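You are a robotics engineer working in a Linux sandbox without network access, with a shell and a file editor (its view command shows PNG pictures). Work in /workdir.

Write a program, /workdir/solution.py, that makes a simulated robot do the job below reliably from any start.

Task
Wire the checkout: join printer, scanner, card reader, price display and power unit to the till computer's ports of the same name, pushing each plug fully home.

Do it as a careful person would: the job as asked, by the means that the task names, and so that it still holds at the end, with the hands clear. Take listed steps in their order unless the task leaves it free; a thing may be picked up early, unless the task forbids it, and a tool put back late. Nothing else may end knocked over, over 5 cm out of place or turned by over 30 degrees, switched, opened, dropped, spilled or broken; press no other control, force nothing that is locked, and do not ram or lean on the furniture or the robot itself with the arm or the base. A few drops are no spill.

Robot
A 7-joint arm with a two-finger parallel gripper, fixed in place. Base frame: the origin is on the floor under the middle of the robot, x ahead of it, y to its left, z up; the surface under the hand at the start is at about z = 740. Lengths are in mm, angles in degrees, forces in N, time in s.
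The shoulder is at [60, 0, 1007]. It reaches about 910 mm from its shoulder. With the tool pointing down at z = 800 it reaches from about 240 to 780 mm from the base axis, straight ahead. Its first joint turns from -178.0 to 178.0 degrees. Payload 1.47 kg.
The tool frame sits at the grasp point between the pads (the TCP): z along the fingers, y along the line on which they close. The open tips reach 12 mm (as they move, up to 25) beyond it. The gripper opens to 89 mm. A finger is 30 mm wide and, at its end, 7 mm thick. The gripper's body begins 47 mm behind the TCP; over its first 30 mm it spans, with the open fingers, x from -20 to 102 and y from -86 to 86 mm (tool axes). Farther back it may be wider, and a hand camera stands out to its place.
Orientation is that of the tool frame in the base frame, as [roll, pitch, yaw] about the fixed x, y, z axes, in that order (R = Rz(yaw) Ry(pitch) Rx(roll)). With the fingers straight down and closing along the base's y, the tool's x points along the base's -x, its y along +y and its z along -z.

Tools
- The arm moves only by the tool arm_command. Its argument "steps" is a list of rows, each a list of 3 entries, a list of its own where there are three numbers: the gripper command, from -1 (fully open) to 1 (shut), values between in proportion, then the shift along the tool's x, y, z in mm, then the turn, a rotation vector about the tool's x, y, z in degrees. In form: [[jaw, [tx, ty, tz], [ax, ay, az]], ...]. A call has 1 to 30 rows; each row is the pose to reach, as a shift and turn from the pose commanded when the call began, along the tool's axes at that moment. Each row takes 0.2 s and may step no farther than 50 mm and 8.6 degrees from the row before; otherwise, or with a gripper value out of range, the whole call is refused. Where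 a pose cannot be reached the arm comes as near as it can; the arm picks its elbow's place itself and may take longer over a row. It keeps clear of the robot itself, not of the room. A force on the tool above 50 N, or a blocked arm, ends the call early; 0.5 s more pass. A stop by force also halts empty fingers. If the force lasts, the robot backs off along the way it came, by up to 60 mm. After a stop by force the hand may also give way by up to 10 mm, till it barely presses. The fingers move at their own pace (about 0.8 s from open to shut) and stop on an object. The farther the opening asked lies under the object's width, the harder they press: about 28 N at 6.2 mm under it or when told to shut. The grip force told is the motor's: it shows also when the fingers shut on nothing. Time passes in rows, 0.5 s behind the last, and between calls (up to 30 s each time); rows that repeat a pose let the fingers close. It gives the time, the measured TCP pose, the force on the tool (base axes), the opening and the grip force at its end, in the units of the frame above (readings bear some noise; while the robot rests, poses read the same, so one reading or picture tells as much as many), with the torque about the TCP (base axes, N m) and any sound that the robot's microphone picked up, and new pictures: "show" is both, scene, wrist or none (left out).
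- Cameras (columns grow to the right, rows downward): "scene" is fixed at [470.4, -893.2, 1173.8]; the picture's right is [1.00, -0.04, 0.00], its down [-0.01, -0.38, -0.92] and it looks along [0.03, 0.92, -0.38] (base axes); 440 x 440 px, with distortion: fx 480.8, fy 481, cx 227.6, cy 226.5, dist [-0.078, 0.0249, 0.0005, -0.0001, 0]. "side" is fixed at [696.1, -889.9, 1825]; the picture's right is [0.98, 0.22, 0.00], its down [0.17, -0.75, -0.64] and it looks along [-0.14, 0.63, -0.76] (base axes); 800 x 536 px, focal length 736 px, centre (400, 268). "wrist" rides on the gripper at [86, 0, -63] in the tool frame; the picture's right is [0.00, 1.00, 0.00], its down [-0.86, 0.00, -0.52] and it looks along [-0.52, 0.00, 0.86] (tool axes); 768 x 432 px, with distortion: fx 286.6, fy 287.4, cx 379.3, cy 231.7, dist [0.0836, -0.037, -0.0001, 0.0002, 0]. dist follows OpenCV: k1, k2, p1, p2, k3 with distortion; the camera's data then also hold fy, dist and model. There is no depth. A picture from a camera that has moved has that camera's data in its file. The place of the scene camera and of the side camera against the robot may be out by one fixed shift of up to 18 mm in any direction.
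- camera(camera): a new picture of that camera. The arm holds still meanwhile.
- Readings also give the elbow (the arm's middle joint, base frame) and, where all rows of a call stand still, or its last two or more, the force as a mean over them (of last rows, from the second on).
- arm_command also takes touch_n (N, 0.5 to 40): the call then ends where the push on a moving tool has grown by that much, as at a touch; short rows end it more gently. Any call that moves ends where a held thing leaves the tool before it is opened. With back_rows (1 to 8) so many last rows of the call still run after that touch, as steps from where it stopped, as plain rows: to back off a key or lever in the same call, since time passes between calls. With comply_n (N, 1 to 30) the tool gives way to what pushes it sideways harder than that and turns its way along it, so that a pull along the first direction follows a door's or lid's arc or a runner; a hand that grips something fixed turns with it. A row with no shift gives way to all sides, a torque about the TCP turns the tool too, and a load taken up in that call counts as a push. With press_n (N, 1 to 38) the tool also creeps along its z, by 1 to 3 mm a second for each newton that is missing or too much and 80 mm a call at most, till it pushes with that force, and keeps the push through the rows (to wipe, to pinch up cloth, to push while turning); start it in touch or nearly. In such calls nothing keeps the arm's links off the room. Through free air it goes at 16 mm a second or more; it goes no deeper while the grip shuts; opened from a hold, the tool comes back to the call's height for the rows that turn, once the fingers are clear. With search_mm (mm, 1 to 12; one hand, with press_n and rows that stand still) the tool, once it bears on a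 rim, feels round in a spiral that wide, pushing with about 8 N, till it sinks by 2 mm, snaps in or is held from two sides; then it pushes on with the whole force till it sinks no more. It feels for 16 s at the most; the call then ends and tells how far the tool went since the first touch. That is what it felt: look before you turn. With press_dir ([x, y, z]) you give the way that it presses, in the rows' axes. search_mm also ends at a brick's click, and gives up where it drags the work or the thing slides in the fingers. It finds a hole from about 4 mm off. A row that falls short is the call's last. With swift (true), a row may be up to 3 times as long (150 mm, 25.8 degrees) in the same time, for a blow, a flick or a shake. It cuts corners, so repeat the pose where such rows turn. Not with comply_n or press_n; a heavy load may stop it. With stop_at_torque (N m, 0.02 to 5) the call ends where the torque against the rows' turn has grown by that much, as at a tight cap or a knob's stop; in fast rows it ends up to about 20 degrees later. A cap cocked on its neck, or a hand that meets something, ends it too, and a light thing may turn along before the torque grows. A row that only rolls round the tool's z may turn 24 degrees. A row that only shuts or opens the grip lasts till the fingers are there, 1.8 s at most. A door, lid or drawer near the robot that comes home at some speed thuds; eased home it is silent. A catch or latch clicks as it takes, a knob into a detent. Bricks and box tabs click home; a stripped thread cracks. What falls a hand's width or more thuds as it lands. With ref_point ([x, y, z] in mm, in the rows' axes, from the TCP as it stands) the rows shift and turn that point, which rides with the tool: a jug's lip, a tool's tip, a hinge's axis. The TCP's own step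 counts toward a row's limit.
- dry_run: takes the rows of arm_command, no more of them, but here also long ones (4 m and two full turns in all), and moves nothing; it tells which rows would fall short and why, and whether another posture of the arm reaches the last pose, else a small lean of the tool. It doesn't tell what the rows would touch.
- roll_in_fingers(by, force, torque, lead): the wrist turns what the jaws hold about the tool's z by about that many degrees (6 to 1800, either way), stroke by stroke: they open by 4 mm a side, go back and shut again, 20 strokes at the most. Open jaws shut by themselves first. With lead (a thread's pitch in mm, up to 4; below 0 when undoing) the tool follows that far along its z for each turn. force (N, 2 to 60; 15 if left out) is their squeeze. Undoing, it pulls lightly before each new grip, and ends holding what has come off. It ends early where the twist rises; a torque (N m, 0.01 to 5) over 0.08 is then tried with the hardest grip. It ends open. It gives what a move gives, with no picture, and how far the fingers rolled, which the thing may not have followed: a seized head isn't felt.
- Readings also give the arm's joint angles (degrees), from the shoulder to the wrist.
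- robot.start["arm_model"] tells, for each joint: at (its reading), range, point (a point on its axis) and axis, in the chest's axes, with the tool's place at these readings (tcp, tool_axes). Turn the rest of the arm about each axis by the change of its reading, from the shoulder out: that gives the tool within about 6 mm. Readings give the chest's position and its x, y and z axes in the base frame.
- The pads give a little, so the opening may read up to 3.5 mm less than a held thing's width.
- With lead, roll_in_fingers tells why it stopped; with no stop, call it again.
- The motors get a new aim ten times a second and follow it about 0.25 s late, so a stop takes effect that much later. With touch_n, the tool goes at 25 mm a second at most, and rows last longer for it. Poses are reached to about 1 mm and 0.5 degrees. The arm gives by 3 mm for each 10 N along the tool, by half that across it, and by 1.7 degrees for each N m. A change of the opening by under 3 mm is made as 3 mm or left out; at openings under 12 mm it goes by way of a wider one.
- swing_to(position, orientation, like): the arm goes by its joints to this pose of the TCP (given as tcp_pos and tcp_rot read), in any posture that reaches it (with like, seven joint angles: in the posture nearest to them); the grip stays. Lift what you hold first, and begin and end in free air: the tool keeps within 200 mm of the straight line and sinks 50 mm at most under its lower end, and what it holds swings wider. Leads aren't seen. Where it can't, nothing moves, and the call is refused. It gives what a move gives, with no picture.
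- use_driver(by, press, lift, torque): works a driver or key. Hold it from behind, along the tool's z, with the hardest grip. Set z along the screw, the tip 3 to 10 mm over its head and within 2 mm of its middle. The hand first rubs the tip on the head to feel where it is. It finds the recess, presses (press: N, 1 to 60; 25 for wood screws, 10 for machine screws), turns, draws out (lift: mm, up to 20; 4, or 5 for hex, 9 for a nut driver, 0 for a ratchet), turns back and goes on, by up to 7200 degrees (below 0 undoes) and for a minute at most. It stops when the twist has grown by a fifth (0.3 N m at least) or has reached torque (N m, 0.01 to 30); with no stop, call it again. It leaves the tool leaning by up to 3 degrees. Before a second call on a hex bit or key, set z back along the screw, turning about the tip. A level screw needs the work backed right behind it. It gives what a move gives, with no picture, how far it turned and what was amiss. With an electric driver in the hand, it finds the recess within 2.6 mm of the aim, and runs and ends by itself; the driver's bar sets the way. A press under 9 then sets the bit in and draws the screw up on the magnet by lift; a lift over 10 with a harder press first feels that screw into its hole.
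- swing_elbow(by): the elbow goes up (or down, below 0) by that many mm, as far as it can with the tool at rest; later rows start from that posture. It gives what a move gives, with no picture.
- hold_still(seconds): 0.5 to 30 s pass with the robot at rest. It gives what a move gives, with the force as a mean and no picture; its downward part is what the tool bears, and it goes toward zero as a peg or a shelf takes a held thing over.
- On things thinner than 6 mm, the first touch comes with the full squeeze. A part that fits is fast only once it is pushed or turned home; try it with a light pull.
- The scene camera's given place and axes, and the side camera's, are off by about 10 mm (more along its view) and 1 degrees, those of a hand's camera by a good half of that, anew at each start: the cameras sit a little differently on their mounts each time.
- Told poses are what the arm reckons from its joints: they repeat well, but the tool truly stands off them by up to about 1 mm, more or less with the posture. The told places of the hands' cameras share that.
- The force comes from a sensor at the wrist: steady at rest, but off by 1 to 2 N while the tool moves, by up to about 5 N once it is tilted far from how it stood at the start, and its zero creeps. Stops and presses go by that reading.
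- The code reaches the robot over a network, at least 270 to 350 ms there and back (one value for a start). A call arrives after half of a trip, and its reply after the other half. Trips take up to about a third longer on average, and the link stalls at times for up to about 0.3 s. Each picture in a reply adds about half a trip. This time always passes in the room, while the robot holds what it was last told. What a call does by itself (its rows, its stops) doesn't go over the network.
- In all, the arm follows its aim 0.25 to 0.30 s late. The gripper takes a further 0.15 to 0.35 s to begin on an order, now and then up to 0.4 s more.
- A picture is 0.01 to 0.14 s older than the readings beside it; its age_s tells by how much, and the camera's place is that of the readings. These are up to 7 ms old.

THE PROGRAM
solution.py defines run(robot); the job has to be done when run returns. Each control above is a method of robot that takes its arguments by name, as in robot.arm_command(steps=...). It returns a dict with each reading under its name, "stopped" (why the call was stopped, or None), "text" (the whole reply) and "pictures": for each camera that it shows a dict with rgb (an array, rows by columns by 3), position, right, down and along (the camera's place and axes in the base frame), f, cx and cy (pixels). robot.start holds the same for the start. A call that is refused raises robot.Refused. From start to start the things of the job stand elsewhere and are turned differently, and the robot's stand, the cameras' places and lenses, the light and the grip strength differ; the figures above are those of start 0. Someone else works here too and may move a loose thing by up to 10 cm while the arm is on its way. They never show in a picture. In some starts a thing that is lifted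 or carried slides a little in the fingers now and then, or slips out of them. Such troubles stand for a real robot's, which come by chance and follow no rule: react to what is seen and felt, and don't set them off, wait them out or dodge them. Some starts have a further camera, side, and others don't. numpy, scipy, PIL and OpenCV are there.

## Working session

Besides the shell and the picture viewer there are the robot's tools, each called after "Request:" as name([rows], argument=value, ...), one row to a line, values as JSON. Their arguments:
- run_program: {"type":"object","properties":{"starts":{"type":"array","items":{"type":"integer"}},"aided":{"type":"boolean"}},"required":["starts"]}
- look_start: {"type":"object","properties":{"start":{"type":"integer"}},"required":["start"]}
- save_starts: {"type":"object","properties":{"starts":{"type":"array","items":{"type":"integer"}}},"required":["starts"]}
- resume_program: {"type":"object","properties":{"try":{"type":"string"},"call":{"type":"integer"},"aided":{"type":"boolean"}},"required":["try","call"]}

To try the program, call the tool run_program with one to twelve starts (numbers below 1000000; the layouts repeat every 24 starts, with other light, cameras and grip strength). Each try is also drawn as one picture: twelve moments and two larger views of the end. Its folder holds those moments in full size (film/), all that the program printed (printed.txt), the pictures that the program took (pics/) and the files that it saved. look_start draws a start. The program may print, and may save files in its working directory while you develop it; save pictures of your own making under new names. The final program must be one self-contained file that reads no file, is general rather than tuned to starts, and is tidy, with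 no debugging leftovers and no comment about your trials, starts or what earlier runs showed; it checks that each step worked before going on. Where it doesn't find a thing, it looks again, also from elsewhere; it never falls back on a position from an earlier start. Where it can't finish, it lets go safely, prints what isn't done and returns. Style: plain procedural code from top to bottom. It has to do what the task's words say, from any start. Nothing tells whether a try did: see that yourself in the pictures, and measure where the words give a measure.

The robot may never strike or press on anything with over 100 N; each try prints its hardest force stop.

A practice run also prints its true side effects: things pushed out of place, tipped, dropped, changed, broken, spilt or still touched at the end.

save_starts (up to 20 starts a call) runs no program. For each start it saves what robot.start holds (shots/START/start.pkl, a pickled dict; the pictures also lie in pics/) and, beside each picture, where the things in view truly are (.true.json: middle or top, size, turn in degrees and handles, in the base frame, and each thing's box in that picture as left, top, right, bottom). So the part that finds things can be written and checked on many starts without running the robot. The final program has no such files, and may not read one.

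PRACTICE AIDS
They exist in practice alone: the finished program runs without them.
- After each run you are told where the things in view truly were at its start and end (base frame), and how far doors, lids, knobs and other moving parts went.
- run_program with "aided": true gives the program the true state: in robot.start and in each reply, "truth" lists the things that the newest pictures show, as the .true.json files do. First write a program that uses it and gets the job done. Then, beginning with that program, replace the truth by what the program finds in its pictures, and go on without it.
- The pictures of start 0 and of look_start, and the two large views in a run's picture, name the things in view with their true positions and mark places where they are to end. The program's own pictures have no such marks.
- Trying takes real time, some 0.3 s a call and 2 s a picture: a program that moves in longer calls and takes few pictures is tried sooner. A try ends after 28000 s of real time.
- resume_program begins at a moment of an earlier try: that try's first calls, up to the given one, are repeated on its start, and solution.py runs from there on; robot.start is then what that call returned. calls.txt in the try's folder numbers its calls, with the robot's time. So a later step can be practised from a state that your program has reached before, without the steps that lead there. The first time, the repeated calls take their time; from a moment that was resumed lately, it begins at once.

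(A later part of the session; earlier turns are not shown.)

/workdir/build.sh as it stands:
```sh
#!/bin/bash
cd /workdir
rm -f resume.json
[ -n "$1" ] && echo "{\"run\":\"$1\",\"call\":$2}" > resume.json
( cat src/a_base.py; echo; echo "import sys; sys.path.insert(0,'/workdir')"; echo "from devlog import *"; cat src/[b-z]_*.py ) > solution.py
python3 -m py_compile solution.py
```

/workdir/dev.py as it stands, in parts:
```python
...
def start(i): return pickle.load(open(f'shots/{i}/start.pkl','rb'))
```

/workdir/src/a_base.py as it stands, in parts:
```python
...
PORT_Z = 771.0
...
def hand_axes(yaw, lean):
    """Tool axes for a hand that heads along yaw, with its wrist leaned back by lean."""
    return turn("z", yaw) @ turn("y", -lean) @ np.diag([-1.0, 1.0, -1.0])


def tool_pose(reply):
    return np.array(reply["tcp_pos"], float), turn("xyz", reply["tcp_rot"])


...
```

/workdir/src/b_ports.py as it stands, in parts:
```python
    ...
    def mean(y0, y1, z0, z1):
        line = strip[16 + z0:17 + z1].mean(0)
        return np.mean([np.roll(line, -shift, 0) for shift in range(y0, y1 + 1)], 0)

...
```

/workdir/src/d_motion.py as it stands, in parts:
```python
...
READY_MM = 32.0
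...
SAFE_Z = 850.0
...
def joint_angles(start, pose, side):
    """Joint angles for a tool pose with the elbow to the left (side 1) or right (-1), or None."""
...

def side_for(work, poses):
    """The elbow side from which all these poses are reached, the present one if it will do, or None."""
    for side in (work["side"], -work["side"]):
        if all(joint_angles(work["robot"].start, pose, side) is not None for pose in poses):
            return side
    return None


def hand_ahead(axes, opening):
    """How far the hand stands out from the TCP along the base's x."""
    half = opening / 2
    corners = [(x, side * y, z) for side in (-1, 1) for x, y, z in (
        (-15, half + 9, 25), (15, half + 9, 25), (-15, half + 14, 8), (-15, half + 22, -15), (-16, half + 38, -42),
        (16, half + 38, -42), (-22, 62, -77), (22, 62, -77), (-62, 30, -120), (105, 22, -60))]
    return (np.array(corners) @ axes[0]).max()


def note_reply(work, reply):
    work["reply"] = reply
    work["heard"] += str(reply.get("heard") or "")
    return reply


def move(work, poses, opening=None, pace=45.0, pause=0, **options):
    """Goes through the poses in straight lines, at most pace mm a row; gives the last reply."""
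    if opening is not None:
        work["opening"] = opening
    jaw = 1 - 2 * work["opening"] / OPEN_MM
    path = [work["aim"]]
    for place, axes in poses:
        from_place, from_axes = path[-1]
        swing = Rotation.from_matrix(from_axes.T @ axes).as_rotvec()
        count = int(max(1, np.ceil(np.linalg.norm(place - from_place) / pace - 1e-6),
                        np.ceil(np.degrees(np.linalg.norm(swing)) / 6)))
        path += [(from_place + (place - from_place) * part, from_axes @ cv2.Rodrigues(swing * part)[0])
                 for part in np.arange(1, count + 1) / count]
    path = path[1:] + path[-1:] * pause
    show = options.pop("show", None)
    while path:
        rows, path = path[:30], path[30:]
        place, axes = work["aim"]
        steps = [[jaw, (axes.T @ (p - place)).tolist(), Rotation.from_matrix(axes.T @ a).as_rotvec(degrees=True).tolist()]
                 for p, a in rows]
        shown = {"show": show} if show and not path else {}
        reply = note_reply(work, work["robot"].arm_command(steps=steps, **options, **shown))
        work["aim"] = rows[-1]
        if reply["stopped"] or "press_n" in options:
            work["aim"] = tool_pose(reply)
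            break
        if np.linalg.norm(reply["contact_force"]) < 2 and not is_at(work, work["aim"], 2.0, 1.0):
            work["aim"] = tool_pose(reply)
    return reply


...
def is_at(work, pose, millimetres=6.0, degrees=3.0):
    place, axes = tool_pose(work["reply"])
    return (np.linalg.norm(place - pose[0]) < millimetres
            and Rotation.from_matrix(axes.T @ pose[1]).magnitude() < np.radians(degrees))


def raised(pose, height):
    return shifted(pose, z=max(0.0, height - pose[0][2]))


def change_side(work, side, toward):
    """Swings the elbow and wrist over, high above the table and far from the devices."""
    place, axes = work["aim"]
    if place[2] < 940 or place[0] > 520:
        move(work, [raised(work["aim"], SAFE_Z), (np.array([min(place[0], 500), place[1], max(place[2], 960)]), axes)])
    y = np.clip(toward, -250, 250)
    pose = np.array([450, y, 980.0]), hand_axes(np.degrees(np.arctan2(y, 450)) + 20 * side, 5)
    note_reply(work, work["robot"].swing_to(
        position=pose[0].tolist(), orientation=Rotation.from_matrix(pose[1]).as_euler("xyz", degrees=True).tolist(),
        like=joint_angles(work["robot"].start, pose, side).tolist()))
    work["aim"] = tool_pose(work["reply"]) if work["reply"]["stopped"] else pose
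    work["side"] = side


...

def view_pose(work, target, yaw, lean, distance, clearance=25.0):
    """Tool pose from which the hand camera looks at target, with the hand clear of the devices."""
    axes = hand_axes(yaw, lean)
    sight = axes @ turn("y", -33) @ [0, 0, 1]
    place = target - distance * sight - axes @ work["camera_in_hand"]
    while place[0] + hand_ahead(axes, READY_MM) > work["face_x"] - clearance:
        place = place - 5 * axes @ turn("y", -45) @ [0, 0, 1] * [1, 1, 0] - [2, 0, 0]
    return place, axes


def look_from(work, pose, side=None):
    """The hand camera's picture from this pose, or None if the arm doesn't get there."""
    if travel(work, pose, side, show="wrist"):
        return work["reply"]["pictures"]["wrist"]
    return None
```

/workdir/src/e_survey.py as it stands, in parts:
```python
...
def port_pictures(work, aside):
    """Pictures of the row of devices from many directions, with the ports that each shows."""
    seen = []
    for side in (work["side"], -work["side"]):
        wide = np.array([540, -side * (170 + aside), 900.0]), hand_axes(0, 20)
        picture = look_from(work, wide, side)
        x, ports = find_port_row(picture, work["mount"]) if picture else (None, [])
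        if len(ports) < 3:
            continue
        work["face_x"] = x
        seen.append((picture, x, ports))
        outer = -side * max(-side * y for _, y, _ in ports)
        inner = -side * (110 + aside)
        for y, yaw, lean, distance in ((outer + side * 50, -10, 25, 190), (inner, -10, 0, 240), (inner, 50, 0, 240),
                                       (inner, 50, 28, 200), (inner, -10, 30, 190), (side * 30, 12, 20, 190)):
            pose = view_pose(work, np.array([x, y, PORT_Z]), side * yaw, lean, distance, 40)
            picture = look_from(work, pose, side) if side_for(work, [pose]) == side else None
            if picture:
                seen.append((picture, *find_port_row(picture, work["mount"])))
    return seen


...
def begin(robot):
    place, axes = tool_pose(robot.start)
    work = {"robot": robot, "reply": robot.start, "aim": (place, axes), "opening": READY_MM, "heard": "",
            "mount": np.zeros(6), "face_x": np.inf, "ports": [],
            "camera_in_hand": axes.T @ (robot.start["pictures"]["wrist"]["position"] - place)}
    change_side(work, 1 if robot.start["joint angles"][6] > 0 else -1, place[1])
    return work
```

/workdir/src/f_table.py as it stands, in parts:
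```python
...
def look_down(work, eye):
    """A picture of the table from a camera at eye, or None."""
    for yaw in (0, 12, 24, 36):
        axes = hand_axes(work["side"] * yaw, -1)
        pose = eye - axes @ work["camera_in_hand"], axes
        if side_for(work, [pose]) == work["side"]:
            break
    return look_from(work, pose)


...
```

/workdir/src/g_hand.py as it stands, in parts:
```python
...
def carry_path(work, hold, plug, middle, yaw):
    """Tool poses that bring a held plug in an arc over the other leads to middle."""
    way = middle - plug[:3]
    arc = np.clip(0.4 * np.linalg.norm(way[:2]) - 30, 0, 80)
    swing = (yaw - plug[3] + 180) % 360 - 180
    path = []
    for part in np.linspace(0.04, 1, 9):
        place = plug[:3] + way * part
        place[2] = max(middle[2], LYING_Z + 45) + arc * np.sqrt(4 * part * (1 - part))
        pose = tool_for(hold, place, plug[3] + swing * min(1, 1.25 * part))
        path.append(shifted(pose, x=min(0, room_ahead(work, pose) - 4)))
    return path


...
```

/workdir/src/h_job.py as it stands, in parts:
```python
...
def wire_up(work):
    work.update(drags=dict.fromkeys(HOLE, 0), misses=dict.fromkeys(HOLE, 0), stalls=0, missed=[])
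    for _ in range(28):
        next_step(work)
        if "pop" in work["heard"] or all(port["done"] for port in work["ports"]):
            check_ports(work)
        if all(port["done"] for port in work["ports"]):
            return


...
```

```bash
cd /workdir && python3 - <<'E'
import re
def sub(f,a,b):
    s=open(f).read(); assert s.count(a)==1,(f,a,s.count(a)); open(f,'w').write(s.replace(a,b))
f='src/d_motion.py'
sub(f,'(-62, 30, -120)','(-42, 30, -120)')
s=open(f).read()
i=s.index('def side_for'); j=s.index('def hand_ahead')
s=s[:i]+'''def heading(axes, side):
    """The hand's yaw, counted round the way that the wrist can turn with the elbow on this side."""
    return side * ((side * np.degrees(np.arctan2(-axes[1, 0], -axes[0, 0])) + 90) % 360 - 90)


def side_for(work, poses):
    """The elbow side from which all these poses are reached with least strain on the wrist, or None."""
    def strain(side):
        turns = [side * (heading(axes, side) - np.degrees(np.arctan2(place[1], place[0]))) for place, axes in poses]
        return max(0, -min(turns), max(turns) - 200) - 8 * (side == work["side"])

    for side in sorted((1, -1), key=strain):
        if all(joint_angles(work["robot"].start, pose, side) is not None for pose in poses):
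            return side
    return None


'''+s[j:]
i=s.index('def change_side'); j=s.index('def view_pose')
s=s[:i]+'''def swing(work, pose, side):
    """Goes by the joints to a pose high above the table, with the elbow on this side; tells whether it got there."""
    place, axes = work["aim"]
    if place[2] < 940 or place[0] > 520:
        clear = np.array([np.clip(place[0], 380, 500), place[1], max(place[2], 960)])
        move(work, [raised(work["aim"], SAFE_Z), (clear, axes)], READY_MM)
    angles = joint_angles(work["robot"].start, pose, side)
    if angles is None or work["aim"][0][2] < SAFE_Z + 30:
        return False
    orientation = Rotation.from_matrix(pose[1]).as_euler("xyz", degrees=True)
    try:
        reply = work["robot"].swing_to(position=pose[0].tolist(), orientation=orientation.tolist(), like=angles.tolist())
    except work["robot"].Refused:
        say('  swing refused')
        return False
    note_reply(work, reply)
    work["aim"], work["side"] = pose if is_at(work, pose, 2.0, 1.0) else tool_pose(reply), side
    return is_at(work, pose)


def change_side(work, side, toward):
    y = np.clip(toward, -250, 250)
    return swing(work, (np.array([450, y, 980.0]), hand_axes(np.degrees(np.arctan2(y, 450)) + 20 * side, 5)), side)


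def travel(work, pose, side=None, **options):
    """Takes the empty hand to a pose by way of free air; tells whether it got there."""
    side = side or side_for(work, [pose])
    for again in (False, True):
        if side is None or (again or side != work["side"]) and not change_side(work, side, pose[0][1]):
            return False
        height = min(SAFE_Z, max(work["aim"][0][2], pose[0][2]) + 0.2 * np.linalg.norm((work["aim"][0] - pose[0])[:2]))
        corners = [raised(work["aim"], height), raised(pose, height), pose]
        yaws = [heading(axes, side) for _, axes in corners[:2]]
        if np.ptp(yaws) > 120:
            corners.insert(1, ((corners[0][0] + corners[1][0]) / 2, hand_axes(np.mean(yaws), 5)))
        move(work, [corner for corner, before in zip(corners, [work["aim"]] + corners)
                    if corner is pose or np.linalg.norm(corner[0] - before[0]) > 1], READY_MM, **options)
        if is_at(work, pose):
            return True
    return False


'''+s[j:]
open(f,'w').write(s)
sub(f,'''        if reply["stopped"] or "press_n" in options:''','''        if reply["stopped"] or "press_n" in options or not is_at(work, work["aim"], 20.0, 6.0):''')
sub(f,'''        swing = Rotation.from_matrix(from_axes.T @ axes).as_rotvec()
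        count = int(max(1, np.ceil(np.linalg.norm(place - from_place) / pace - 1e-6),
                        np.ceil(np.degrees(np.linalg.norm(swing)) / 6)))
        path += [(from_place + (place - from_place) * part, from_axes @ cv2.Rodrigues(swing * part)[0])''','''        twist = Rotation.from_matrix(from_axes.T @ axes).as_rotvec()
        count = int(max(1, np.ceil(np.linalg.norm(place - from_place) / pace - 1e-6),
                        np.ceil(np.degrees(np.linalg.norm(twist)) / 6)))
        path += [(from_place + (place - from_place) * part, from_axes @ cv2.Rodrigues(twist * part)[0])''')
sub(f,'''        if np.linalg.norm(reply["contact_force"]) < 2 and not is_at(work, work["aim"], 2.0, 1.0):
            work["aim"] = tool_pose(reply)
''','''        if not path and np.linalg.norm(reply["contact_force"]) < 2 and not is_at(work, work["aim"], 2.0, 1.0):
            work["aim"] = tool_pose(reply)
''')
f='src/f_table.py'
sub(f,'''    for yaw in (0, 12, 24, 36):
        axes = hand_axes(work["side"] * yaw, -1)
        pose = eye - axes @ work["camera_in_hand"], axes
        if side_for(work, [pose]) == work["side"]:
            break
    return look_from(work, pose)
''','''    axes = hand_axes(0, -1)
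    pose = eye - axes @ work["camera_in_hand"], axes
    if swing(work, pose, work["side"]) or swing(work, pose, -work["side"]) or travel(work, pose):
        return work["robot"].camera(camera="wrist")["pictures"]["wrist"]
    return None
''')
f='src/g_hand.py'
sub(f,'''    swing = (yaw - plug[3] + 180) % 360 - 180''','''    twist = (yaw - plug[3] + 180) % 360 - 180''')
sub(f,'plug[3] + swing * min','plug[3] + twist * min')
f='src/e_survey.py'
sub(f,'''        for y, yaw, lean, distance in ((outer + side * 50, -10, 25, 190), (inner, -10, 0, 240), (inner, 50, 0, 240),
                                       (inner, 50, 28, 200), (inner, -10, 30, 190), (side * 30, 12, 20, 190)):
            pose = view_pose(work, np.array([x, y, PORT_Z]), side * yaw, lean, distance, 40)
            picture = look_from(work, pose, side) if side_for(work, [pose]) == side else None
''','''        for y, yaw, lean, distance in ((outer + side * 70, -15, 25, 190), (outer, 15, 10, 220), (inner, -10, 0, 240),
                                       (inner, 50, 0, 240), (inner, 50, 28, 200), (inner, -10, 30, 190), (side * 30, 12, 20, 190)):
            pose = view_pose(work, np.array([x, y, PORT_Z + 25]), side * yaw, lean, distance, 40)
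            picture = None if joint_angles(work["robot"].start, pose, side) is None else look_from(work, pose, side)
''')
sub(f,'''"heard": "",
''','''"heard": "",
            "side": 1 if robot.start["joint angles"][6] > 0 else -1,
''')
sub(f,'''change_side(work, 1 if robot.start["joint angles"][6] > 0 else -1, place[1])''','''change_side(work, work["side"], place[1])''')
f='src/h_job.py'
sub(f,'range(28)','range(32)')
E
cat > sum.sh <<'E'
#!/bin/bash
# short account of runs
for d in $(for r in "$@"; do ls -d /workdir/runs/$r*; done); do echo "## $(basename $d)"; grep -h -v -e '^  push' -e '^  fits' -e '^  in ' -e '^  hover' -e '^  hold' -e '^  gap' -e 'heard: snap$' -e 'changed by as much' -e '^  cord True' $d/log.txt | sed 's/^== step \([0-9]*\) call \([0-9]*\).*/[\1]/; s/^plan \([a-z]\)[a-z]* \[\([0-9-]*\)[.0-9]* \([0-9-]*\)[.0-9]* [0-9.]* \([0-9-]*\)[.0-9]*\] \([0-9-]*\)[.0-9]* True (\([0-9]*\), \([0-9]\), \(-*1\))/\1(\2,\3,\4)>\5/; s/^park \([a-z]\)[a-z]* .*/park-\1/; s/^tug \([a-z]\)[a-z]* .*/tug-\1/; s/^ports \([0-9]*\).*/P\1/; s/out of reach, approached as far as the arm can: row [0-9]* (row [0-9]*:/REACH/; s/(1 is at the shoulder)//' | cut -c1-170 | tr '\n' ' ' | tr -s ' ' | cut -c1-2500; echo; grep -h -A12 Traceback $d/printed.txt | tail -3 | cut -c1-200; done
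E
grep -n "camera" runs/00[3-9]*/calls.txt | head -3; ./build.sh
```

```text
runs/003_start0/calls.txt:3:3 4.7 s camera
runs/003_start0/calls.txt:5:5 7.5 s camera
runs/003_start0/calls.txt:7:7 9.7 s camera
```

Request:
run_program(starts=[0,6,13,20,5,8], aided=true)

```text
start 0: the program ran to its end; ended at 889 s after 438 calls; force stops 0; side effects: none; picture: runs/014_start0/film.png
truly, at the start (base frame, mm): blue lead middle [473.0, 233.0, 743.0]; blue plug middle [599.0, 213.0, 746.0], turned -121.0 degrees; blue plug middle [550.0, 131.0, 746.0], turned -121.0 degrees; green lead middle [409.0, -72.0, 743.0]; green plug middle [528.0, -31.0, 747.0], turned -102.0 degrees; green plug middle [526.0, -127.0, 746.0], turned -92.0 degrees; yellow lead middle [538.0, -3.0, 743.0]; yellow plug middle [660.0, 45.0, 746.0], turned -82.0 degrees; yellow plug middle [657.0, -50.0, 746.0], turned -90.0 degrees; white lead middle [491.0, -415.0, 743.0]; white plug middle [563.0, -310.0, 746.0], turned -57.0 degrees; white plug middle [616.0, -390.0, 746.0], turned -57.0 degrees; red lead middle [559.0, 29.0, 744.0]; red plug middle [671.0, 90.0, 746.0], turned -83.0 degrees; red plug middle [684.0, -5.0, 746.0], turned -83.0 degrees; orange gum box middle [508.0, -560.0, 758.0], turned -92.0 degrees
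truly, at the end (base frame, mm): blue lead middle [590.0, 169.0, 753.0]; blue plug middle [696.0, 285.0, 770.0], turned -89.0 degrees; blue plug middle [696.0, 58.0, 770.0], turned -91.0 degrees; green lead middle [582.0, 86.0, 754.0]; green plug middle [696.0, 156.0, 770.0], turned -90.0 degrees; green plug middle [696.0, 11.0, 771.0], turned -90.0 degrees; yellow lead middle [584.0, -131.0, 753.0]; yellow plug middle [698.0, -35.0, 770.0], turned -90.0 degrees; yellow plug middle [698.0, -225.0, 770.0], turned -89.0 degrees; white lead middle [593.0, -203.0, 752.0]; white plug middle [696.0, -81.0, 770.0], turned -89.0 degrees; white plug middle [696.0, -325.0, 771.0], turned -91.0 degrees; red lead middle [609.0, -274.0, 751.0]; red plug middle [697.0, -127.0, 770.0], turned -89.0 degrees; red plug middle [697.0, -422.0, 770.0], turned -90.0 degrees

start 6: the program ran to its end; ended at 594 s after 283 calls; force stops 0; side effects: none; picture: runs/014_start6/film.png
truly, at the start (base frame, mm): blue lead middle [526.0, 327.0, 743.0]; blue plug middle [652.0, 308.0, 746.0], turned -121.0 degrees; blue plug middle [603.0, 225.0, 746.0], turned -121.0 degrees; green lead middle [451.0, -157.0, 743.0]; green plug middle [524.0, -52.0, 747.0], turned -57.0 degrees; green plug middle [577.0, -132.0, 746.0], turned -57.0 degrees; yellow lead middle [541.0, 108.0, 743.0]; yellow plug middle [667.0, 142.0, 746.0], turned -97.0 degrees; yellow plug middle [655.0, 46.0, 746.0], turned -97.0 degrees; white lead middle [509.0, -304.0, 743.0]; white plug middle [637.0, -318.0, 746.0], turned -118.0 degrees; white plug middle [592.0, -402.0, 746.0], turned -118.0 degrees; red lead middle [567.0, -79.0, 746.0]; red plug middle [688.0, -66.0, 746.0], turned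 -99.0 degrees; red plug middle [673.0, -161.0, 746.0], turned -99.0 degrees
truly, at the end (base frame, mm): blue lead middle [590.0, 174.0, 753.0]; blue plug middle [696.0, 285.0, 771.0], turned -89.0 degrees; blue plug middle [696.0, 58.0, 771.0], turned -90.0 degrees; green lead middle [581.0, 85.0, 753.0]; green plug middle [696.0, 155.0, 771.0], turned -90.0 degrees; green plug middle [696.0, 11.0, 771.0], turned -90.0 degrees; yellow lead middle [585.0, -131.0, 753.0]; yellow plug middle [698.0, -35.0, 770.0], turned -90.0 degrees; yellow plug middle [698.0, -225.0, 770.0], turned -90.0 degrees; white lead middle [594.0, -205.0, 753.0]; white plug middle [696.0, -81.0, 771.0], turned -90.0 degrees; white plug middle [696.0, -325.0, 771.0], turned -91.0 degrees; red lead middle [605.0, -266.0, 753.0]; red plug middle [696.0, -128.0, 770.0], turned -87.0 degrees; red plug middle [696.0, -420.0, 770.0], turned -94.0 degrees

start 13: the program ran to its end; ended at 984 s after 484 calls; force stops 0; side effects: none; picture: runs/014_start13/film.png
truly, at the start (base frame, mm): blue lead middle [485.0, 247.0, 743.0]; blue plug middle [582.0, 331.0, 746.0], turned -71.0 degrees; blue plug middle [613.0, 241.0, 746.0], turned -71.0 degrees; green lead middle [440.0, -48.0, 745.0]; green plug middle [574.0, -40.0, 746.0], turned -106.0 degrees; green plug middle [532.0, -132.0, 746.0], turned -107.0 degrees; yellow lead middle [504.0, 62.0, 743.0]; yellow plug middle [595.0, 163.0, 746.0], turned -63.0 degrees; yellow plug middle [628.0, 72.0, 746.0], turned -60.0 degrees; white lead middle [487.0, -317.0, 743.0]; white plug middle [610.0, -281.0, 746.0], turned -96.0 degrees; white plug middle [601.0, -376.0, 746.0], turned -96.0 degrees; red lead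 middle [538.0, -36.0, 743.0]; red plug middle [664.0, -8.0, 746.0], turned -94.0 degrees; red plug middle [647.0, -100.0, 746.0], turned -101.0 degrees; orange gum box middle [508.0, -560.0, 758.0], turned -92.0 degrees
truly, at the end (base frame, mm): blue lead middle [590.0, 169.0, 753.0]; blue plug middle [696.0, 285.0, 771.0], turned -89.0 degrees; blue plug middle [696.0, 58.0, 771.0], turned -91.0 degrees; green lead middle [587.0, 63.0, 755.0]; green plug middle [696.0, 155.0, 771.0], turned -89.0 degrees; green plug middle [696.0, 11.0, 769.0], turned -89.0 degrees; yellow lead middle [523.0, -43.0, 751.0]; yellow plug middle [698.0, -35.0, 771.0], turned -90.0 degrees; yellow plug middle [519.0, -103.0, 747.0], turned -44.0 degrees; white lead middle [594.0, -204.0, 754.0]; white plug middle [696.0, -81.0, 771.0], turned -90.0 degrees; white plug middle [696.0, -325.0, 771.0], turned -90.0 degrees; red lead middle [557.0, -277.0, 751.0]; red plug middle [535.0, -125.0, 747.0], turned -87.0 degrees; red plug middle [697.0, -421.0, 770.0], turned -92.0 degrees

start 20: the program ran to its end; ended at 1019 s after 503 calls; force stops 0; side effects: none; picture: runs/014_start20/film.png
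truly, at the start (base frame, mm): blue lead middle [499.0, 142.0, 743.0]; blue plug middle [608.0, 210.0, 746.0], turned -80.0 degrees; blue plug middle [625.0, 116.0, 746.0], turned -80.0 degrees; green lead middle [561.0, -162.0, 743.0]; green plug middle [687.0, -137.0, 746.0], turned -101.0 degrees; green plug middle [668.0, -231.0, 746.0], turned -101.0 degrees; yellow lead middle [434.0, 23.0, 744.0]; yellow plug middle [555.0, 76.0, 746.0], turned -91.0 degrees; yellow plug middle [555.0, -16.0, 747.0], turned -87.0 degrees; white lead middle [443.0, -378.0, 743.0]; white plug middle [559.0, -324.0, 746.0], turned -87.0 degrees; white plug middle [564.0, -420.0, 746.0], turned -87.0 degrees; red lead middle [514.0, 14.0, 743.0]; red plug middle [644.0, 22.0, 746.0], turned -109.0 degrees; red plug middle [610.0, -69.0, 746.0], turned -105.0 degrees
truly, at the end (base frame, mm): blue lead middle [590.0, 170.0, 753.0]; blue plug middle [696.0, 285.0, 771.0], turned -90.0 degrees; blue plug middle [696.0, 57.0, 771.0], turned -91.0 degrees; green lead middle [582.0, 85.0, 754.0]; green plug middle [696.0, 155.0, 771.0], turned -90.0 degrees; green plug middle [696.0, 11.0, 771.0], turned -90.0 degrees; yellow lead middle [611.0, -158.0, 759.0]; yellow plug middle [697.0, -35.0, 770.0], turned -90.0 degrees; yellow plug middle [630.0, -242.0, 752.0], turned -96.0 degrees; white lead middle [594.0, -203.0, 750.0]; white plug middle [696.0, -81.0, 770.0], turned -89.0 degrees; white plug middle [696.0, -325.0, 770.0], turned -91.0 degrees; red lead middle [615.0, -286.0, 751.0]; red plug middle [696.0, -127.0, 770.0], turned -88.0 degrees; red plug middle [697.0, -422.0, 770.0], turned -90.0 degrees

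start 5: the program ran to its end; ended at 633 s after 299 calls; force stops 0; side effects: none; picture: runs/014_start5/film.png
truly, at the start (base frame, mm): blue lead middle [437.0, 378.0, 744.0]; blue plug middle [550.0, 433.0, 746.0], turned -84.0 degrees; blue plug middle [560.0, 348.0, 747.0], turned -87.0 degrees; green lead middle [534.0, -5.0, 743.0]; green plug middle [652.0, 29.0, 746.0], turned -90.0 degrees; green plug middle [651.0, -65.0, 746.0], turned -103.0 degrees; yellow lead middle [547.0, 359.0, 743.0]; yellow plug middle [676.0, 366.0, 746.0], turned -108.0 degrees; yellow plug middle [646.0, 274.0, 746.0], turned -108.0 degrees; white lead middle [544.0, -128.0, 743.0]; white plug middle [674.0, -116.0, 746.0], turned -101.0 degrees; white plug middle [643.0, -205.0, 746.0], turned -111.0 degrees; red lead middle [513.0, 167.0, 743.0]; red plug middle [627.0, 225.0, 746.0], turned -85.0 degrees; red plug middle [636.0, 130.0, 746.0], turned -85.0 degrees
truly, at the end (base frame, mm): blue lead middle [590.0, 371.0, 754.0]; blue plug middle [696.0, 485.0, 770.0], turned -89.0 degrees; blue plug middle [696.0, 258.0, 771.0], turned -90.0 degrees; green lead middle [581.0, 286.0, 754.0]; green plug middle [696.0, 355.0, 771.0], turned -90.0 degrees; green plug middle [696.0, 212.0, 771.0], turned -90.0 degrees; yellow lead middle [585.0, 72.0, 754.0]; yellow plug middle [698.0, 165.0, 771.0], turned -90.0 degrees; yellow plug middle [697.0, -24.0, 770.0], turned -90.0 degrees; white lead middle [594.0, -3.0, 753.0]; white plug middle [696.0, 119.0, 771.0], turned -90.0 degrees; white plug middle [696.0, -125.0, 770.0], turned -91.0 degrees; red lead middle [607.0, -75.0, 752.0]; red plug middle [696.0, 73.0, 771.0], turned -90.0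 degrees; red plug middle [697.0, -222.0, 771.0], turned -90.0 degrees; orange gum box middle [508.0, -360.0, 758.0], turned -92.0 degrees

start 8: the program ran to its end; ended at 671 s after 353 calls; force stops 0; side effects: none; picture: runs/014_start8/film.png
truly, at the start (base frame, mm): blue lead middle [484.0, 283.0, 743.0]; blue plug middle [601.0, 334.0, 746.0], turned -89.0 degrees; blue plug middle [604.0, 238.0, 746.0], turned -89.0 degrees; green lead middle [427.0, -49.0, 743.0]; green plug middle [555.0, -54.0, 746.0], turned -114.0 degrees; green plug middle [516.0, -142.0, 746.0], turned -114.0 degrees; yellow lead middle [560.0, 131.0, 743.0]; yellow plug middle [685.0, 167.0, 746.0], turned -96.0 degrees; yellow plug middle [675.0, 71.0, 746.0], turned -96.0 degrees; white lead middle [523.0, -357.0, 743.0]; white plug middle [651.0, -362.0, 746.0], turned -114.0 degrees; white plug middle [612.0, -450.0, 746.0], turned -114.0 degrees; red lead middle [578.0, -149.0, 745.0]; red plug middle [646.0, -55.0, 746.0], turned -62.0 degrees; red plug middle [691.0, -140.0, 746.0], turned -61.0 degrees
truly, at the end (base frame, mm): blue lead middle [590.0, 174.0, 754.0]; blue plug middle [696.0, 285.0, 771.0], turned -90.0 degrees; blue plug middle [696.0, 58.0, 771.0], turned -90.0 degrees; green lead middle [307.0, -82.0, 743.0]; green plug middle [458.0, -26.0, 746.0], turned -95.0 degrees; green plug middle [301.0, -257.0, 747.0], turned 178.0 degrees; yellow lead middle [585.0, -130.0, 753.0]; yellow plug middle [698.0, -35.0, 770.0], turned -90.0 degrees; yellow plug middle [698.0, -225.0, 770.0], turned -90.0 degrees; white lead middle [594.0, -202.0, 753.0]; white plug middle [696.0, -81.0, 771.0], turned -89.0 degrees; white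 plug middle [696.0, -325.0, 771.0], turned -91.0 degrees; red lead middle [275.0, -335.0, 745.0]; red plug middle [306.0, -214.0, 754.0], turned -33.0 degrees; red plug middle [384.0, -294.0, 746.0], turned -47.0 degrees
```

```bash
cd /workdir; ./sum.sh 014; python3 maps.py 014_start8 0.33 4
```

```text
## 014_start0
P18 [2] park-g [3] park-y [4] w(564,-307,32)>-78 [5] w(624,-379,-48)>-323 [6] r(610,-23,18)>-420 [7] r(590,-50,78)>-125 [8] b(550,132,-28)>59 [9] b(601,214,-4)>288 [10] y(460,-44,15)>-32 [11] y(691,-32,0)>-32 [12] park-y #205 [254.9, -2.7, 773.7] F [-0.2, -0.2, 0.4] w 3.20 REACH the arm would meet the robot's body; short by 6.0 mm and 0.0 degrees) heard: pop #210 [665.9, -35.0, 849.9] F [-0.3, 0.0, 0.3] w 32.30 REACH joint 3, 7 at its end ; short by 12.0 mm and 1.0 degrees) [13] y(349,-69,-22)>-223 #222 [340.8, -66.5, 842.4] F [-0.3, 0.0, 0.3] w 32.30 REACH the arm would meet the robot's body; short by 33.0 mm and 0.0 degrees) [14] y(542,-18,21)>-32 [15] [16] tug-y #275 [474.6, -94.0, 768.1] F [-0.6, 0.3, 0.2] w 3.50 heard: pop, pop [17] g(528,-85,-30)>157 [18] g(460,-163,-95)>13 #322 [685.6, 13.3, 795.6] F [-7.6, -3.6, -1.8] w 18.90 the tool went since the first touch: [3.4, 1.0, 0.6] [19] g(636,16,2)>13 #347 [686.5, 13.5, 794.7] F [-6.9, -2.3, -3.4] w 19.20 the tool went since the first touch: [3.8, 1.5, 1.6] [20] tug-g [21] g(568,6,-4)>13 [22] y(668,-41,-3)>-32 [23] y(648,-195,-45)>-223 end calls 438 clock 888.90 real 706 cpu 31 done rwyrwygbgb 

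## 014_start13
P18 [2] park-y #28 [263.9, 40.0, 780.0] F [0.3, -0.1, -0.3] w 3.20 REACH the arm would meet the robot's body; short by 8.0 mm and 0.0 degrees) [3] b(613,238,19)>55 [4] b(585,327,43)>282 [5] park-r #82 [285.7, 2.4, 784.2] F [0.0, 0.2, -0.7] w 3.60 REACH the arm would meet the robot's body; short by 10.0 mm and 0.0 degrees) [6] w(611,-282,-5)>-81 [7] w(608,-374,-43)>-324 [8] r(514,-50,-12)>-421 [9] r(483,-78,80)>-127 no hold 32.00 [10] r(483,-77,80)>-127 no hold 32.00 [11] tug-r cord False 20.00 [12] r(483,-78,81)>-127 no hold 32.00 [13] r(482,-78,81)>-127 no hold 32.00 [14] r(483,-78,80)>-127 no hold 32.00 [15] tug-r [16] r(510,-126,93)>-127 no hold 32.00 [17] r(511,-126,91)>-127 no hold 32.00 [18] park-y [19] g(533,-174,-41)>153 [20] y(486,30,75)>-36 [21] g(460,-158,-97)>9 no hold 32.00 [22] y(479,-146,99)>-225 no hold 32.00 [23] r(510,-136,58)>-127 no hold 32.00 [24] tug-g [25] tug-y [26] tug-r [27] g(437,-95,-96)>9 [28] g(638,151,-0)>153 [29] y(595,-16,-56)>-36 [30] y(510,-159,41)>-225 no hold 32.00 [31] y(511,-157,41)>-225 no hold 32.00 [32] tug-y [33] y(518,-105,46)>-225 no hold 31.60 end calls 484 clock 983.50 real 783 cpu 41 done rw--wygbgb 

## 014_start20
P18 [2] park-y [3] b(625,114,4)>56 [4] b(608,209,11)>284 [5] park-r #82 [282.3, 32.5, 783.9] F [0.8, -0.3, 0.6] w 2.70 REACH the arm would meet the robot's body; short by 10.0 mm and 0.0 degrees) [6] park-r [7] g(688,-137,-9)>154 [8] g(664,-198,-69)>10 [9] g(635,11,1)>10 [10] y(360,3,68)>-225 #163 [406.5, -41.2, 887.4] F [-0.2, -1.0, 0.4] w 0.00 heard: thud stopped in row 9: the held thing left the tool [11] w(560,-324,0)>-81 [12] plan white [572.1 -410.1 746.5 -70.1] -325.00 False (15, 0, -1) [13] w(605,-379,-44)>-325 [14] r(431,-54,-7)>-421 [15] r(496,-73,98)>-127 no hold 32.10 [16] r(496,-73,98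)>-127 no hold 32.10 [17] tug-r cord False 20.00 [18] r(496,-74,98)>-127 no hold 32.10 [19] r(497,-74,98)>-127 [20] y(394,28,111)>-35 [21] y(539,-102,137)>-225 [22] y(629,-225,-0)>-225 [23] tug-y cord False 20.50 [24] y(631,-223,0)>-225 [25] y(632,-234,-1)>-225 [26] y(631,-251,-8)>-225 [27] tug-y [28] y(606,-208,-21)>-225 [29] y(635,-224,-10)>-225 [30] y(628,-251,-17)>-225 [31] tug-y cord False 20.00 [32] y(605,-209,-0)>-225 [33] y(633,-225,-1)>-225 end calls 503 clock 1019.10 real 863 cpu 37 done rw-rwygbgb 

## 014_start5
P18 [2] park-y [3] b(550,434,8)>486 [4] b(563,333,-3)>258 [5] park-g [6] park-w [7] r(638,131,5)>-221 [8] r(616,137,77)>73 [9] w(414,-187,1)>-124 [10] w(449,-53,62)>119 #178 [686.2, 117.1, 799.0] F [-0.8, 2.5, 0.0] w 19.40 the tool went since the first touch: [4.2, -2.1, 1.6] [11] w(638,119,6)>119 [12] y(520,285,-116)>-24 [13] y(626,243,24)>165 [14] g(445,80,-13)>356 [15] g(455,41,-107)>211 end calls 299 clock 632.90 real 497 cpu 23 done rwyrwygbgb 

## 014_start6
P19 [2] park-y [3] b(652,308,-30)>285 [4] b(603,225,-29)>57 [5] park-g [6] park-w [7] r(608,-153,12)>-420 [8] r(623,-81,65)>-126 [9] park-g [10] w(391,-369,-3)>-323 [11] w(444,-241,72)>-80 [12] g(442,-161,-35)>155 [13] g(417,-135,-111)>11 [14] y(426,39,-1)>-223 [15] y(469,96,104)>-34 end calls 283 clock 593.50 real 440 cpu 22 done rwyrwygbgb 

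## 014_start8
P19 [2] park-y [3] b(603,334,2)>285 [4] b(606,237,5)>57 [5] park-r [6] park-r [7] [8] park-g [9] w(653,-365,-27)>-81 [10] plan white [615.8 -436.4 746.5 -72.1] -325.54 False (15, 0, -1) [11] w(636,-396,-43)>-325 [12] y(441,71,-1)>-225 [13] y(483,102,102)>-35 [14] [15] [16] [17] tug-g cord False 20.00 [18] tug-r cord False 20.00 [19] [20] [21] [22] [23] [24] [25] tug-g cord False 20.00 [26] tug-r [27] [28] [29] [30] [31] [32] [33] tug-g cord False 20.30 end calls 353 clock 670.40 real 460 cpu 29 done -wy-wy-b-b 
```

View /workdir/tmp/a.png

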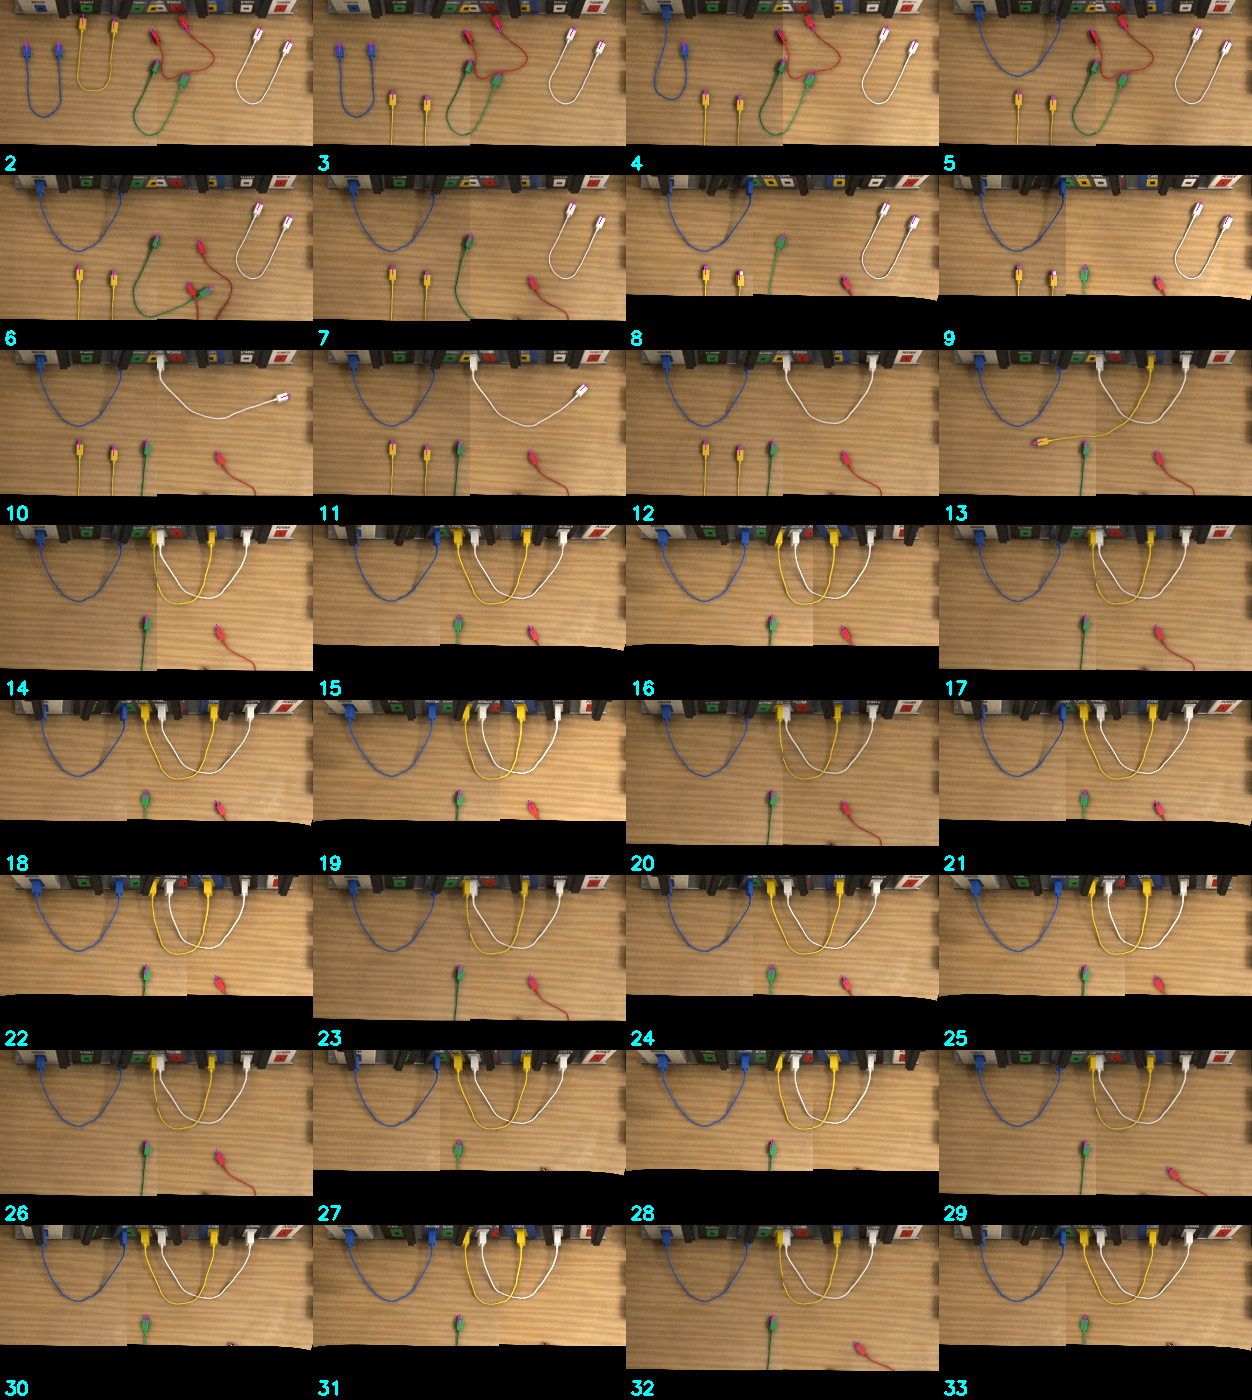

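```bash
cd /workdir && python3 maps.py 014_start13 0.42 3 2 3 5 6 8 9 16 18 19 21 22 27 28 29 30; sed -n '/step 9 /,/step 12 /p' runs/014_start13/log.txt | cut -c1-200
```

```text
== step 9 call 158 g:(450,-162,-9)(515,-155,-21) y:(461,-96,115)(434,121,47) r:(483,-78,80)
plan red [483.2 -78 746.5 80] -127.40 True (15, 0, 1)
  hover [482.7 -76.3 746.5 80.3 0.5 -0.4] 0.88 1.4 772.34
  #161 [481.2, -86.1, 781.6] F [-0.3, -0.2, 0.8] w 32.00 stopped in row 4: the force on the tool changed by as much as was asked; the commanded pose now lies on the row's line, as far along as the too
  no hold 32.00
== step 10 call 168 g:(450,-162,-10)(515,-155,-21) y:(461,-96,113)(435,121,47) r:(483,-78,80)
plan red [483.2 -77.9 746.5 80.4] -127.40 True (15, 0, 1)
  hover [482.7 -76 746.9 80.6 1.4 -0.3] 0.88 1.4 772.34
  #171 [481.6, -86.2, 781.4] F [-0.6, 0.0, 1.1] w 32.00 stopped in row 4: the force on the tool changed by as much as was asked; the commanded pose now lies on the row's line, as far along as the tool
  no hold 32.00
== step 11 call 178 g:(450,-162,-10)(515,-155,-21) y:(462,-96,112)(434,121,47) r:(483,-78,81)
tug red [483.4 -78] [479.9 -161 765.1] 49.79 -41.78
  #181 [476.8, -162.6, 778.5] F [-0.3, 0.1, 0.1] w 20.00 stopped in row 2: the force on the tool changed by as much as was asked; the commanded pose now lies on the row's line, as far along as the too
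  cord False 20.00
== step 12 call 188 g:(450,-162,-9)(515,-155,-21) y:(462,-96,113)(434,121,47) r:(483,-78,81)
```

View /workdir/tmp/a.png

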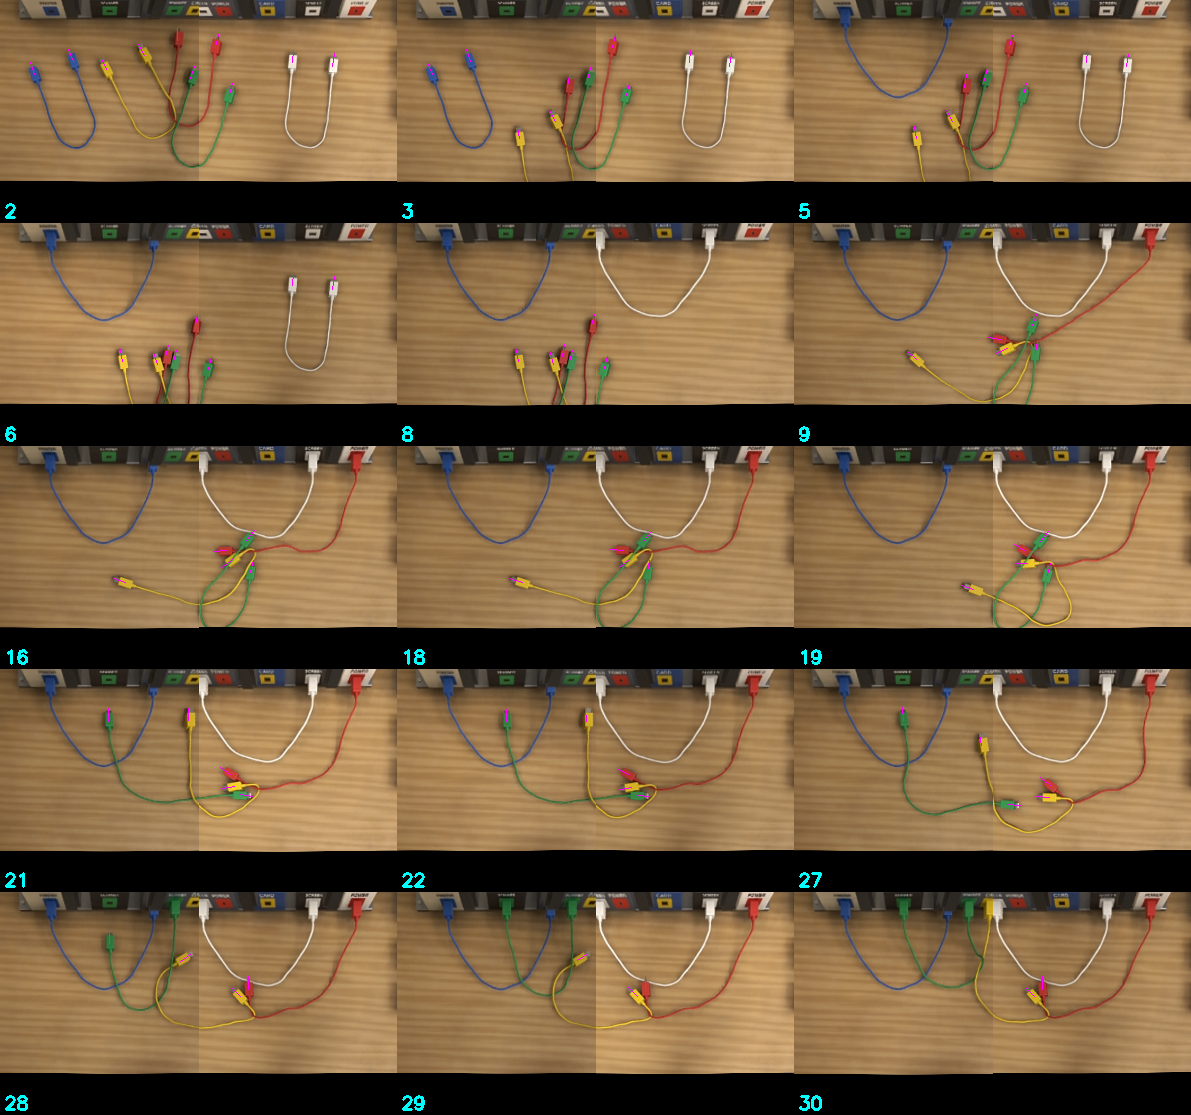

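```bash
cd /workdir && f(){ sed -n "/step $2 /,/step $3 /p" runs/014_start$1/log.txt | grep -v -e '^  fits' | sed 's/stopped in row.*/TOUCH/' | cut -c1-150; echo; }; f 20 21 23; f 20 24 25; f 0 10 12; f 0 18 20; f 5 10 11
```

```text
== step 21 call 331 y:(539,-102,138)
plan yellow [539.4 -102.4 746.5 137.9] -225.28 True (15, 0, 1)
  hover [536.5 -100.5 747.3 138.2 0.4 0.2] 0.61 1.2048781 769.74
  hold [-3 0 24.2] 14.40 [3.8 -0.7 22.8] 16.37 [660.2 -225.8 803.2 -2] [660 -225 803 1 -2]
  #339 [628.6, -224.7, 772.5] F [0.6, 0.2, 3.2] w 19.20 TOUCH
== step 22 call 347 y:(630,-225,-0)
plan yellow [629.6 -225.1 746.5 -0.1] -225.28 True (15, 0, 1)
  hover [630.2 -224.6 747.4 1.3 -1.1 -0.1] 0.76 1.2209853 772.34
  #350 [621.4, -224.8, 775.2] F [-0.5, -0.6, 3.4] w 32.10 TOUCH
  hold [-1.4 -0 28.7] 16.12 [-0.3 -0.8 26.2] 29.28 [664.9 -225.9 804.6 -13.2] [665 -226 805 0 -9]
  #354 [627.5, -225.2, 774.2] F [0.2, -1.2, 1.8] w 19.20 TOUCH
== step 23 call 361 y:(625,-222,171)

== step 24 call 371 y:(631,-223,0)
plan yellow [631.1 -223.1 746.5 0.2] -225.28 True (15, 0, 1)
  hover [631.4 -223.6 747.4 -0.3 0.3 0.1] 0.59 1.1162076 772.34
  hold [-0.8 -0 27.9] 14.65 [1.6 -0.3 25.7] 38.72 [664.1 -226 805.7 -24.1] [666 -226 807 0 -13]
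== step 25 call 385 y:(633,-234,-1)

== step 10 call 175 g:(430,-170,33) y:(447,-103,15)(460,-44,16)
plan yellow [460.1 -44.4 746.5 15.5] -32.94 True (15, 0, 1)
  hover [461.2 -46.7 747.6 15.2 0.6 -0.1] 1.00 1.4 770.00
  hold [-2.9 0 23.9] 14.34 [-2.4 1.5 23.5] 15.77 [666.6 -31.6 802.6 -1.3] [668 -33 802 0 0]
  #183 [683.0, -35.3, 792.8] F [-1.2, -0.7, 0.4] w 19.20 TOUCH
  in [5.6 0.8 -0.5] [-1.2, -0.7, 0.4]
  push [5.5 0.8 -0.7] [-11.8, 0.2, 3.6]
  push [4.9 1 -0.5] [-14.3, 0.9, 5.2]
  #186 [687.2, -35.3, 792.6] F [-9.4, -0.1, 3.2] w 19.20 heard: snap
  push [1.4 0.8 -0.3] [-9.4, -0.1, 3.2]
  gap yellow 5.88 0.41 0.98536587
== step 11 call 194 g:(432,-172,37)(456,-76,10) y:(546,-129,20)
plan yellow [691.3 -32.9 770.3 0] -32.94 True (15, 0, 1)
  hover [695.5 -34.4 771 -0.5 -1 0.3] 0.34 0.9127042 793.40
== step 12 call 200 g:(432,-172,36)(456,-76,9) y:(546,-129,21)

== step 18 call 314 g:(460,-164,-96) y:(649,-195,-46)(669,-41,-3)
plan green [460.2 -163.9 746.5 -95.9] 13.24 True (15, 0, -1)
  hover [461.4 -166.6 746.6 -94.1 -0 -0] 1.00 1.3877802 769.34
  hold [-2.6 -0 24.7] 15.04 [-3.4 1.7 24.5] 12.48 [667.9 14.9 803 2.5] [666 12 802 -1 0]
  #321 [680.6, 11.6, 794.9] F [-2.1, 0.1, 2.7] w 19.20 TOUCH
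  in [7.7 0 -1.3] [-2.1, 0.1, 2.7]
  #322 [685.6, 13.3, 795.6] F [-7.6, -3.6, -1.8] w 18.90 the tool went since the first touch: [3.4, 1.0, 0.6]
  push [3.2 -1.4 -1.8] [-10.7, -4.2, -1.3]
  push [3.2 -1.5 -1.9] [-16.5, -4.3, 0.0]
  push [3.1 -1.4 -2] [-19.9, -5.0, 0.7]
  push [2.9 -1.5 -2.2] [-22.8, -5.5, 1.5]
  push [2.9 -1.5 -2.2] [-29.1, -6.6, 4.4]
== step 19 call 337 g:(636,16,3) y:(649,-195,-45)(669,-41,-4)
plan green [636.3 16 746.5 2.9] 13.24 True (15, 0, -1)
  hover [637.5 14.1 746.8 2.1 0.5 0.3] 0.98 1.4 769.34
  hold [-2.7 0 24.1] 14.46 [-2.3 1.7 22.6] 13.99 [666.6 14.7 803.9 0.5] [666 12 803 0 -1]
  #346 [681.4, 12.0, 793.1] F [-1.5, -0.1, 2.3] w 18.90 TOUCH
  in [7.6 -0.4 -1.5] [-1.5, -0.1, 2.3]
  #347 [686.5, 13.5, 794.7] F [-6.9, -2.3, -3.4] w 19.20 the tool went since the first touch: [3.8, 1.5, 1.6]
  push [3.8 -1.2 -2.7] [-13.3, -3.3, -0.6]
  push [3.7 -1.1 -2.8] [-16.2, -3.7, 0.2]
  push [3.6 -1.2 -2.8] [-21.8, -4.2, 1.5]
  push [3.7 -1.4 -3] [-24.8, -4.7, 2.2]
  push [3.7 -1.3 -3] [-27.6, -4.9, 2.9]
  push [3.5 -1.3 -3.1] [-33.1, -5.2, 4.3]
== step 20 call 363 g:(635,18,4) y:(649,-196,-45)(669,-41,-5)

== step 10 call 168 g:(429,-22,-13)(445,78,-13) y:(520,286,-116)(556,352,-70) w:(450,-54,63)
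plan white [449.7 -53.8 746.5 62.6] 119.73 True (15, 0, 1)
  hover [449.5 -53 746.9 63.3 0.1 0.2] 0.98 1.4 769.34
  #172 [445.8, -60.9, 773.0] F [0.4, 0.0, 0.6] w 31.90 TOUCH
  hold [-1.9 0 27.6] 14.79 [-3 -0.1 28.5] 12.88 [667.5 120 801.7 2.2] [666 120 802 0 0]
  #177 [680.0, 120.2, 797.3] F [0.0, -0.1, -0.6] w 18.60 TOUCH
  in [7.6 -0.6 0.3] [0.0, -0.1, -0.6]
  #178 [686.2, 117.1, 799.0] F [-0.8, 2.5, 0.0] w 19.40 the tool went since the first touch: [4.2, -2.1, 1.6]
  push [2.6 1 -1.2] [-10.9, 3.1, 3.5]
  push [2.6 1 -1.2] [-13.9, 3.0, 4.4]
  push [2.5 1 -1.3] [-19.4, 2.7, 6.2]
  push [2.4 1 -1.3] [-22.0, 2.6, 7.1]
  push [2.3 0.9 -1.4] [-24.7, 1.9, 7.8]
== step 11 call 193 g:(428,-22,-13)(445,78,-12) y:(520,285,-117)(556,351,-69) w:(639,120,6)
```

```bash
cd /workdir && python3 maps.py 014_start20 0.42 3 7 9 10 11 14 15 20 21 22 25 28 33
```

```text
(no output)
```

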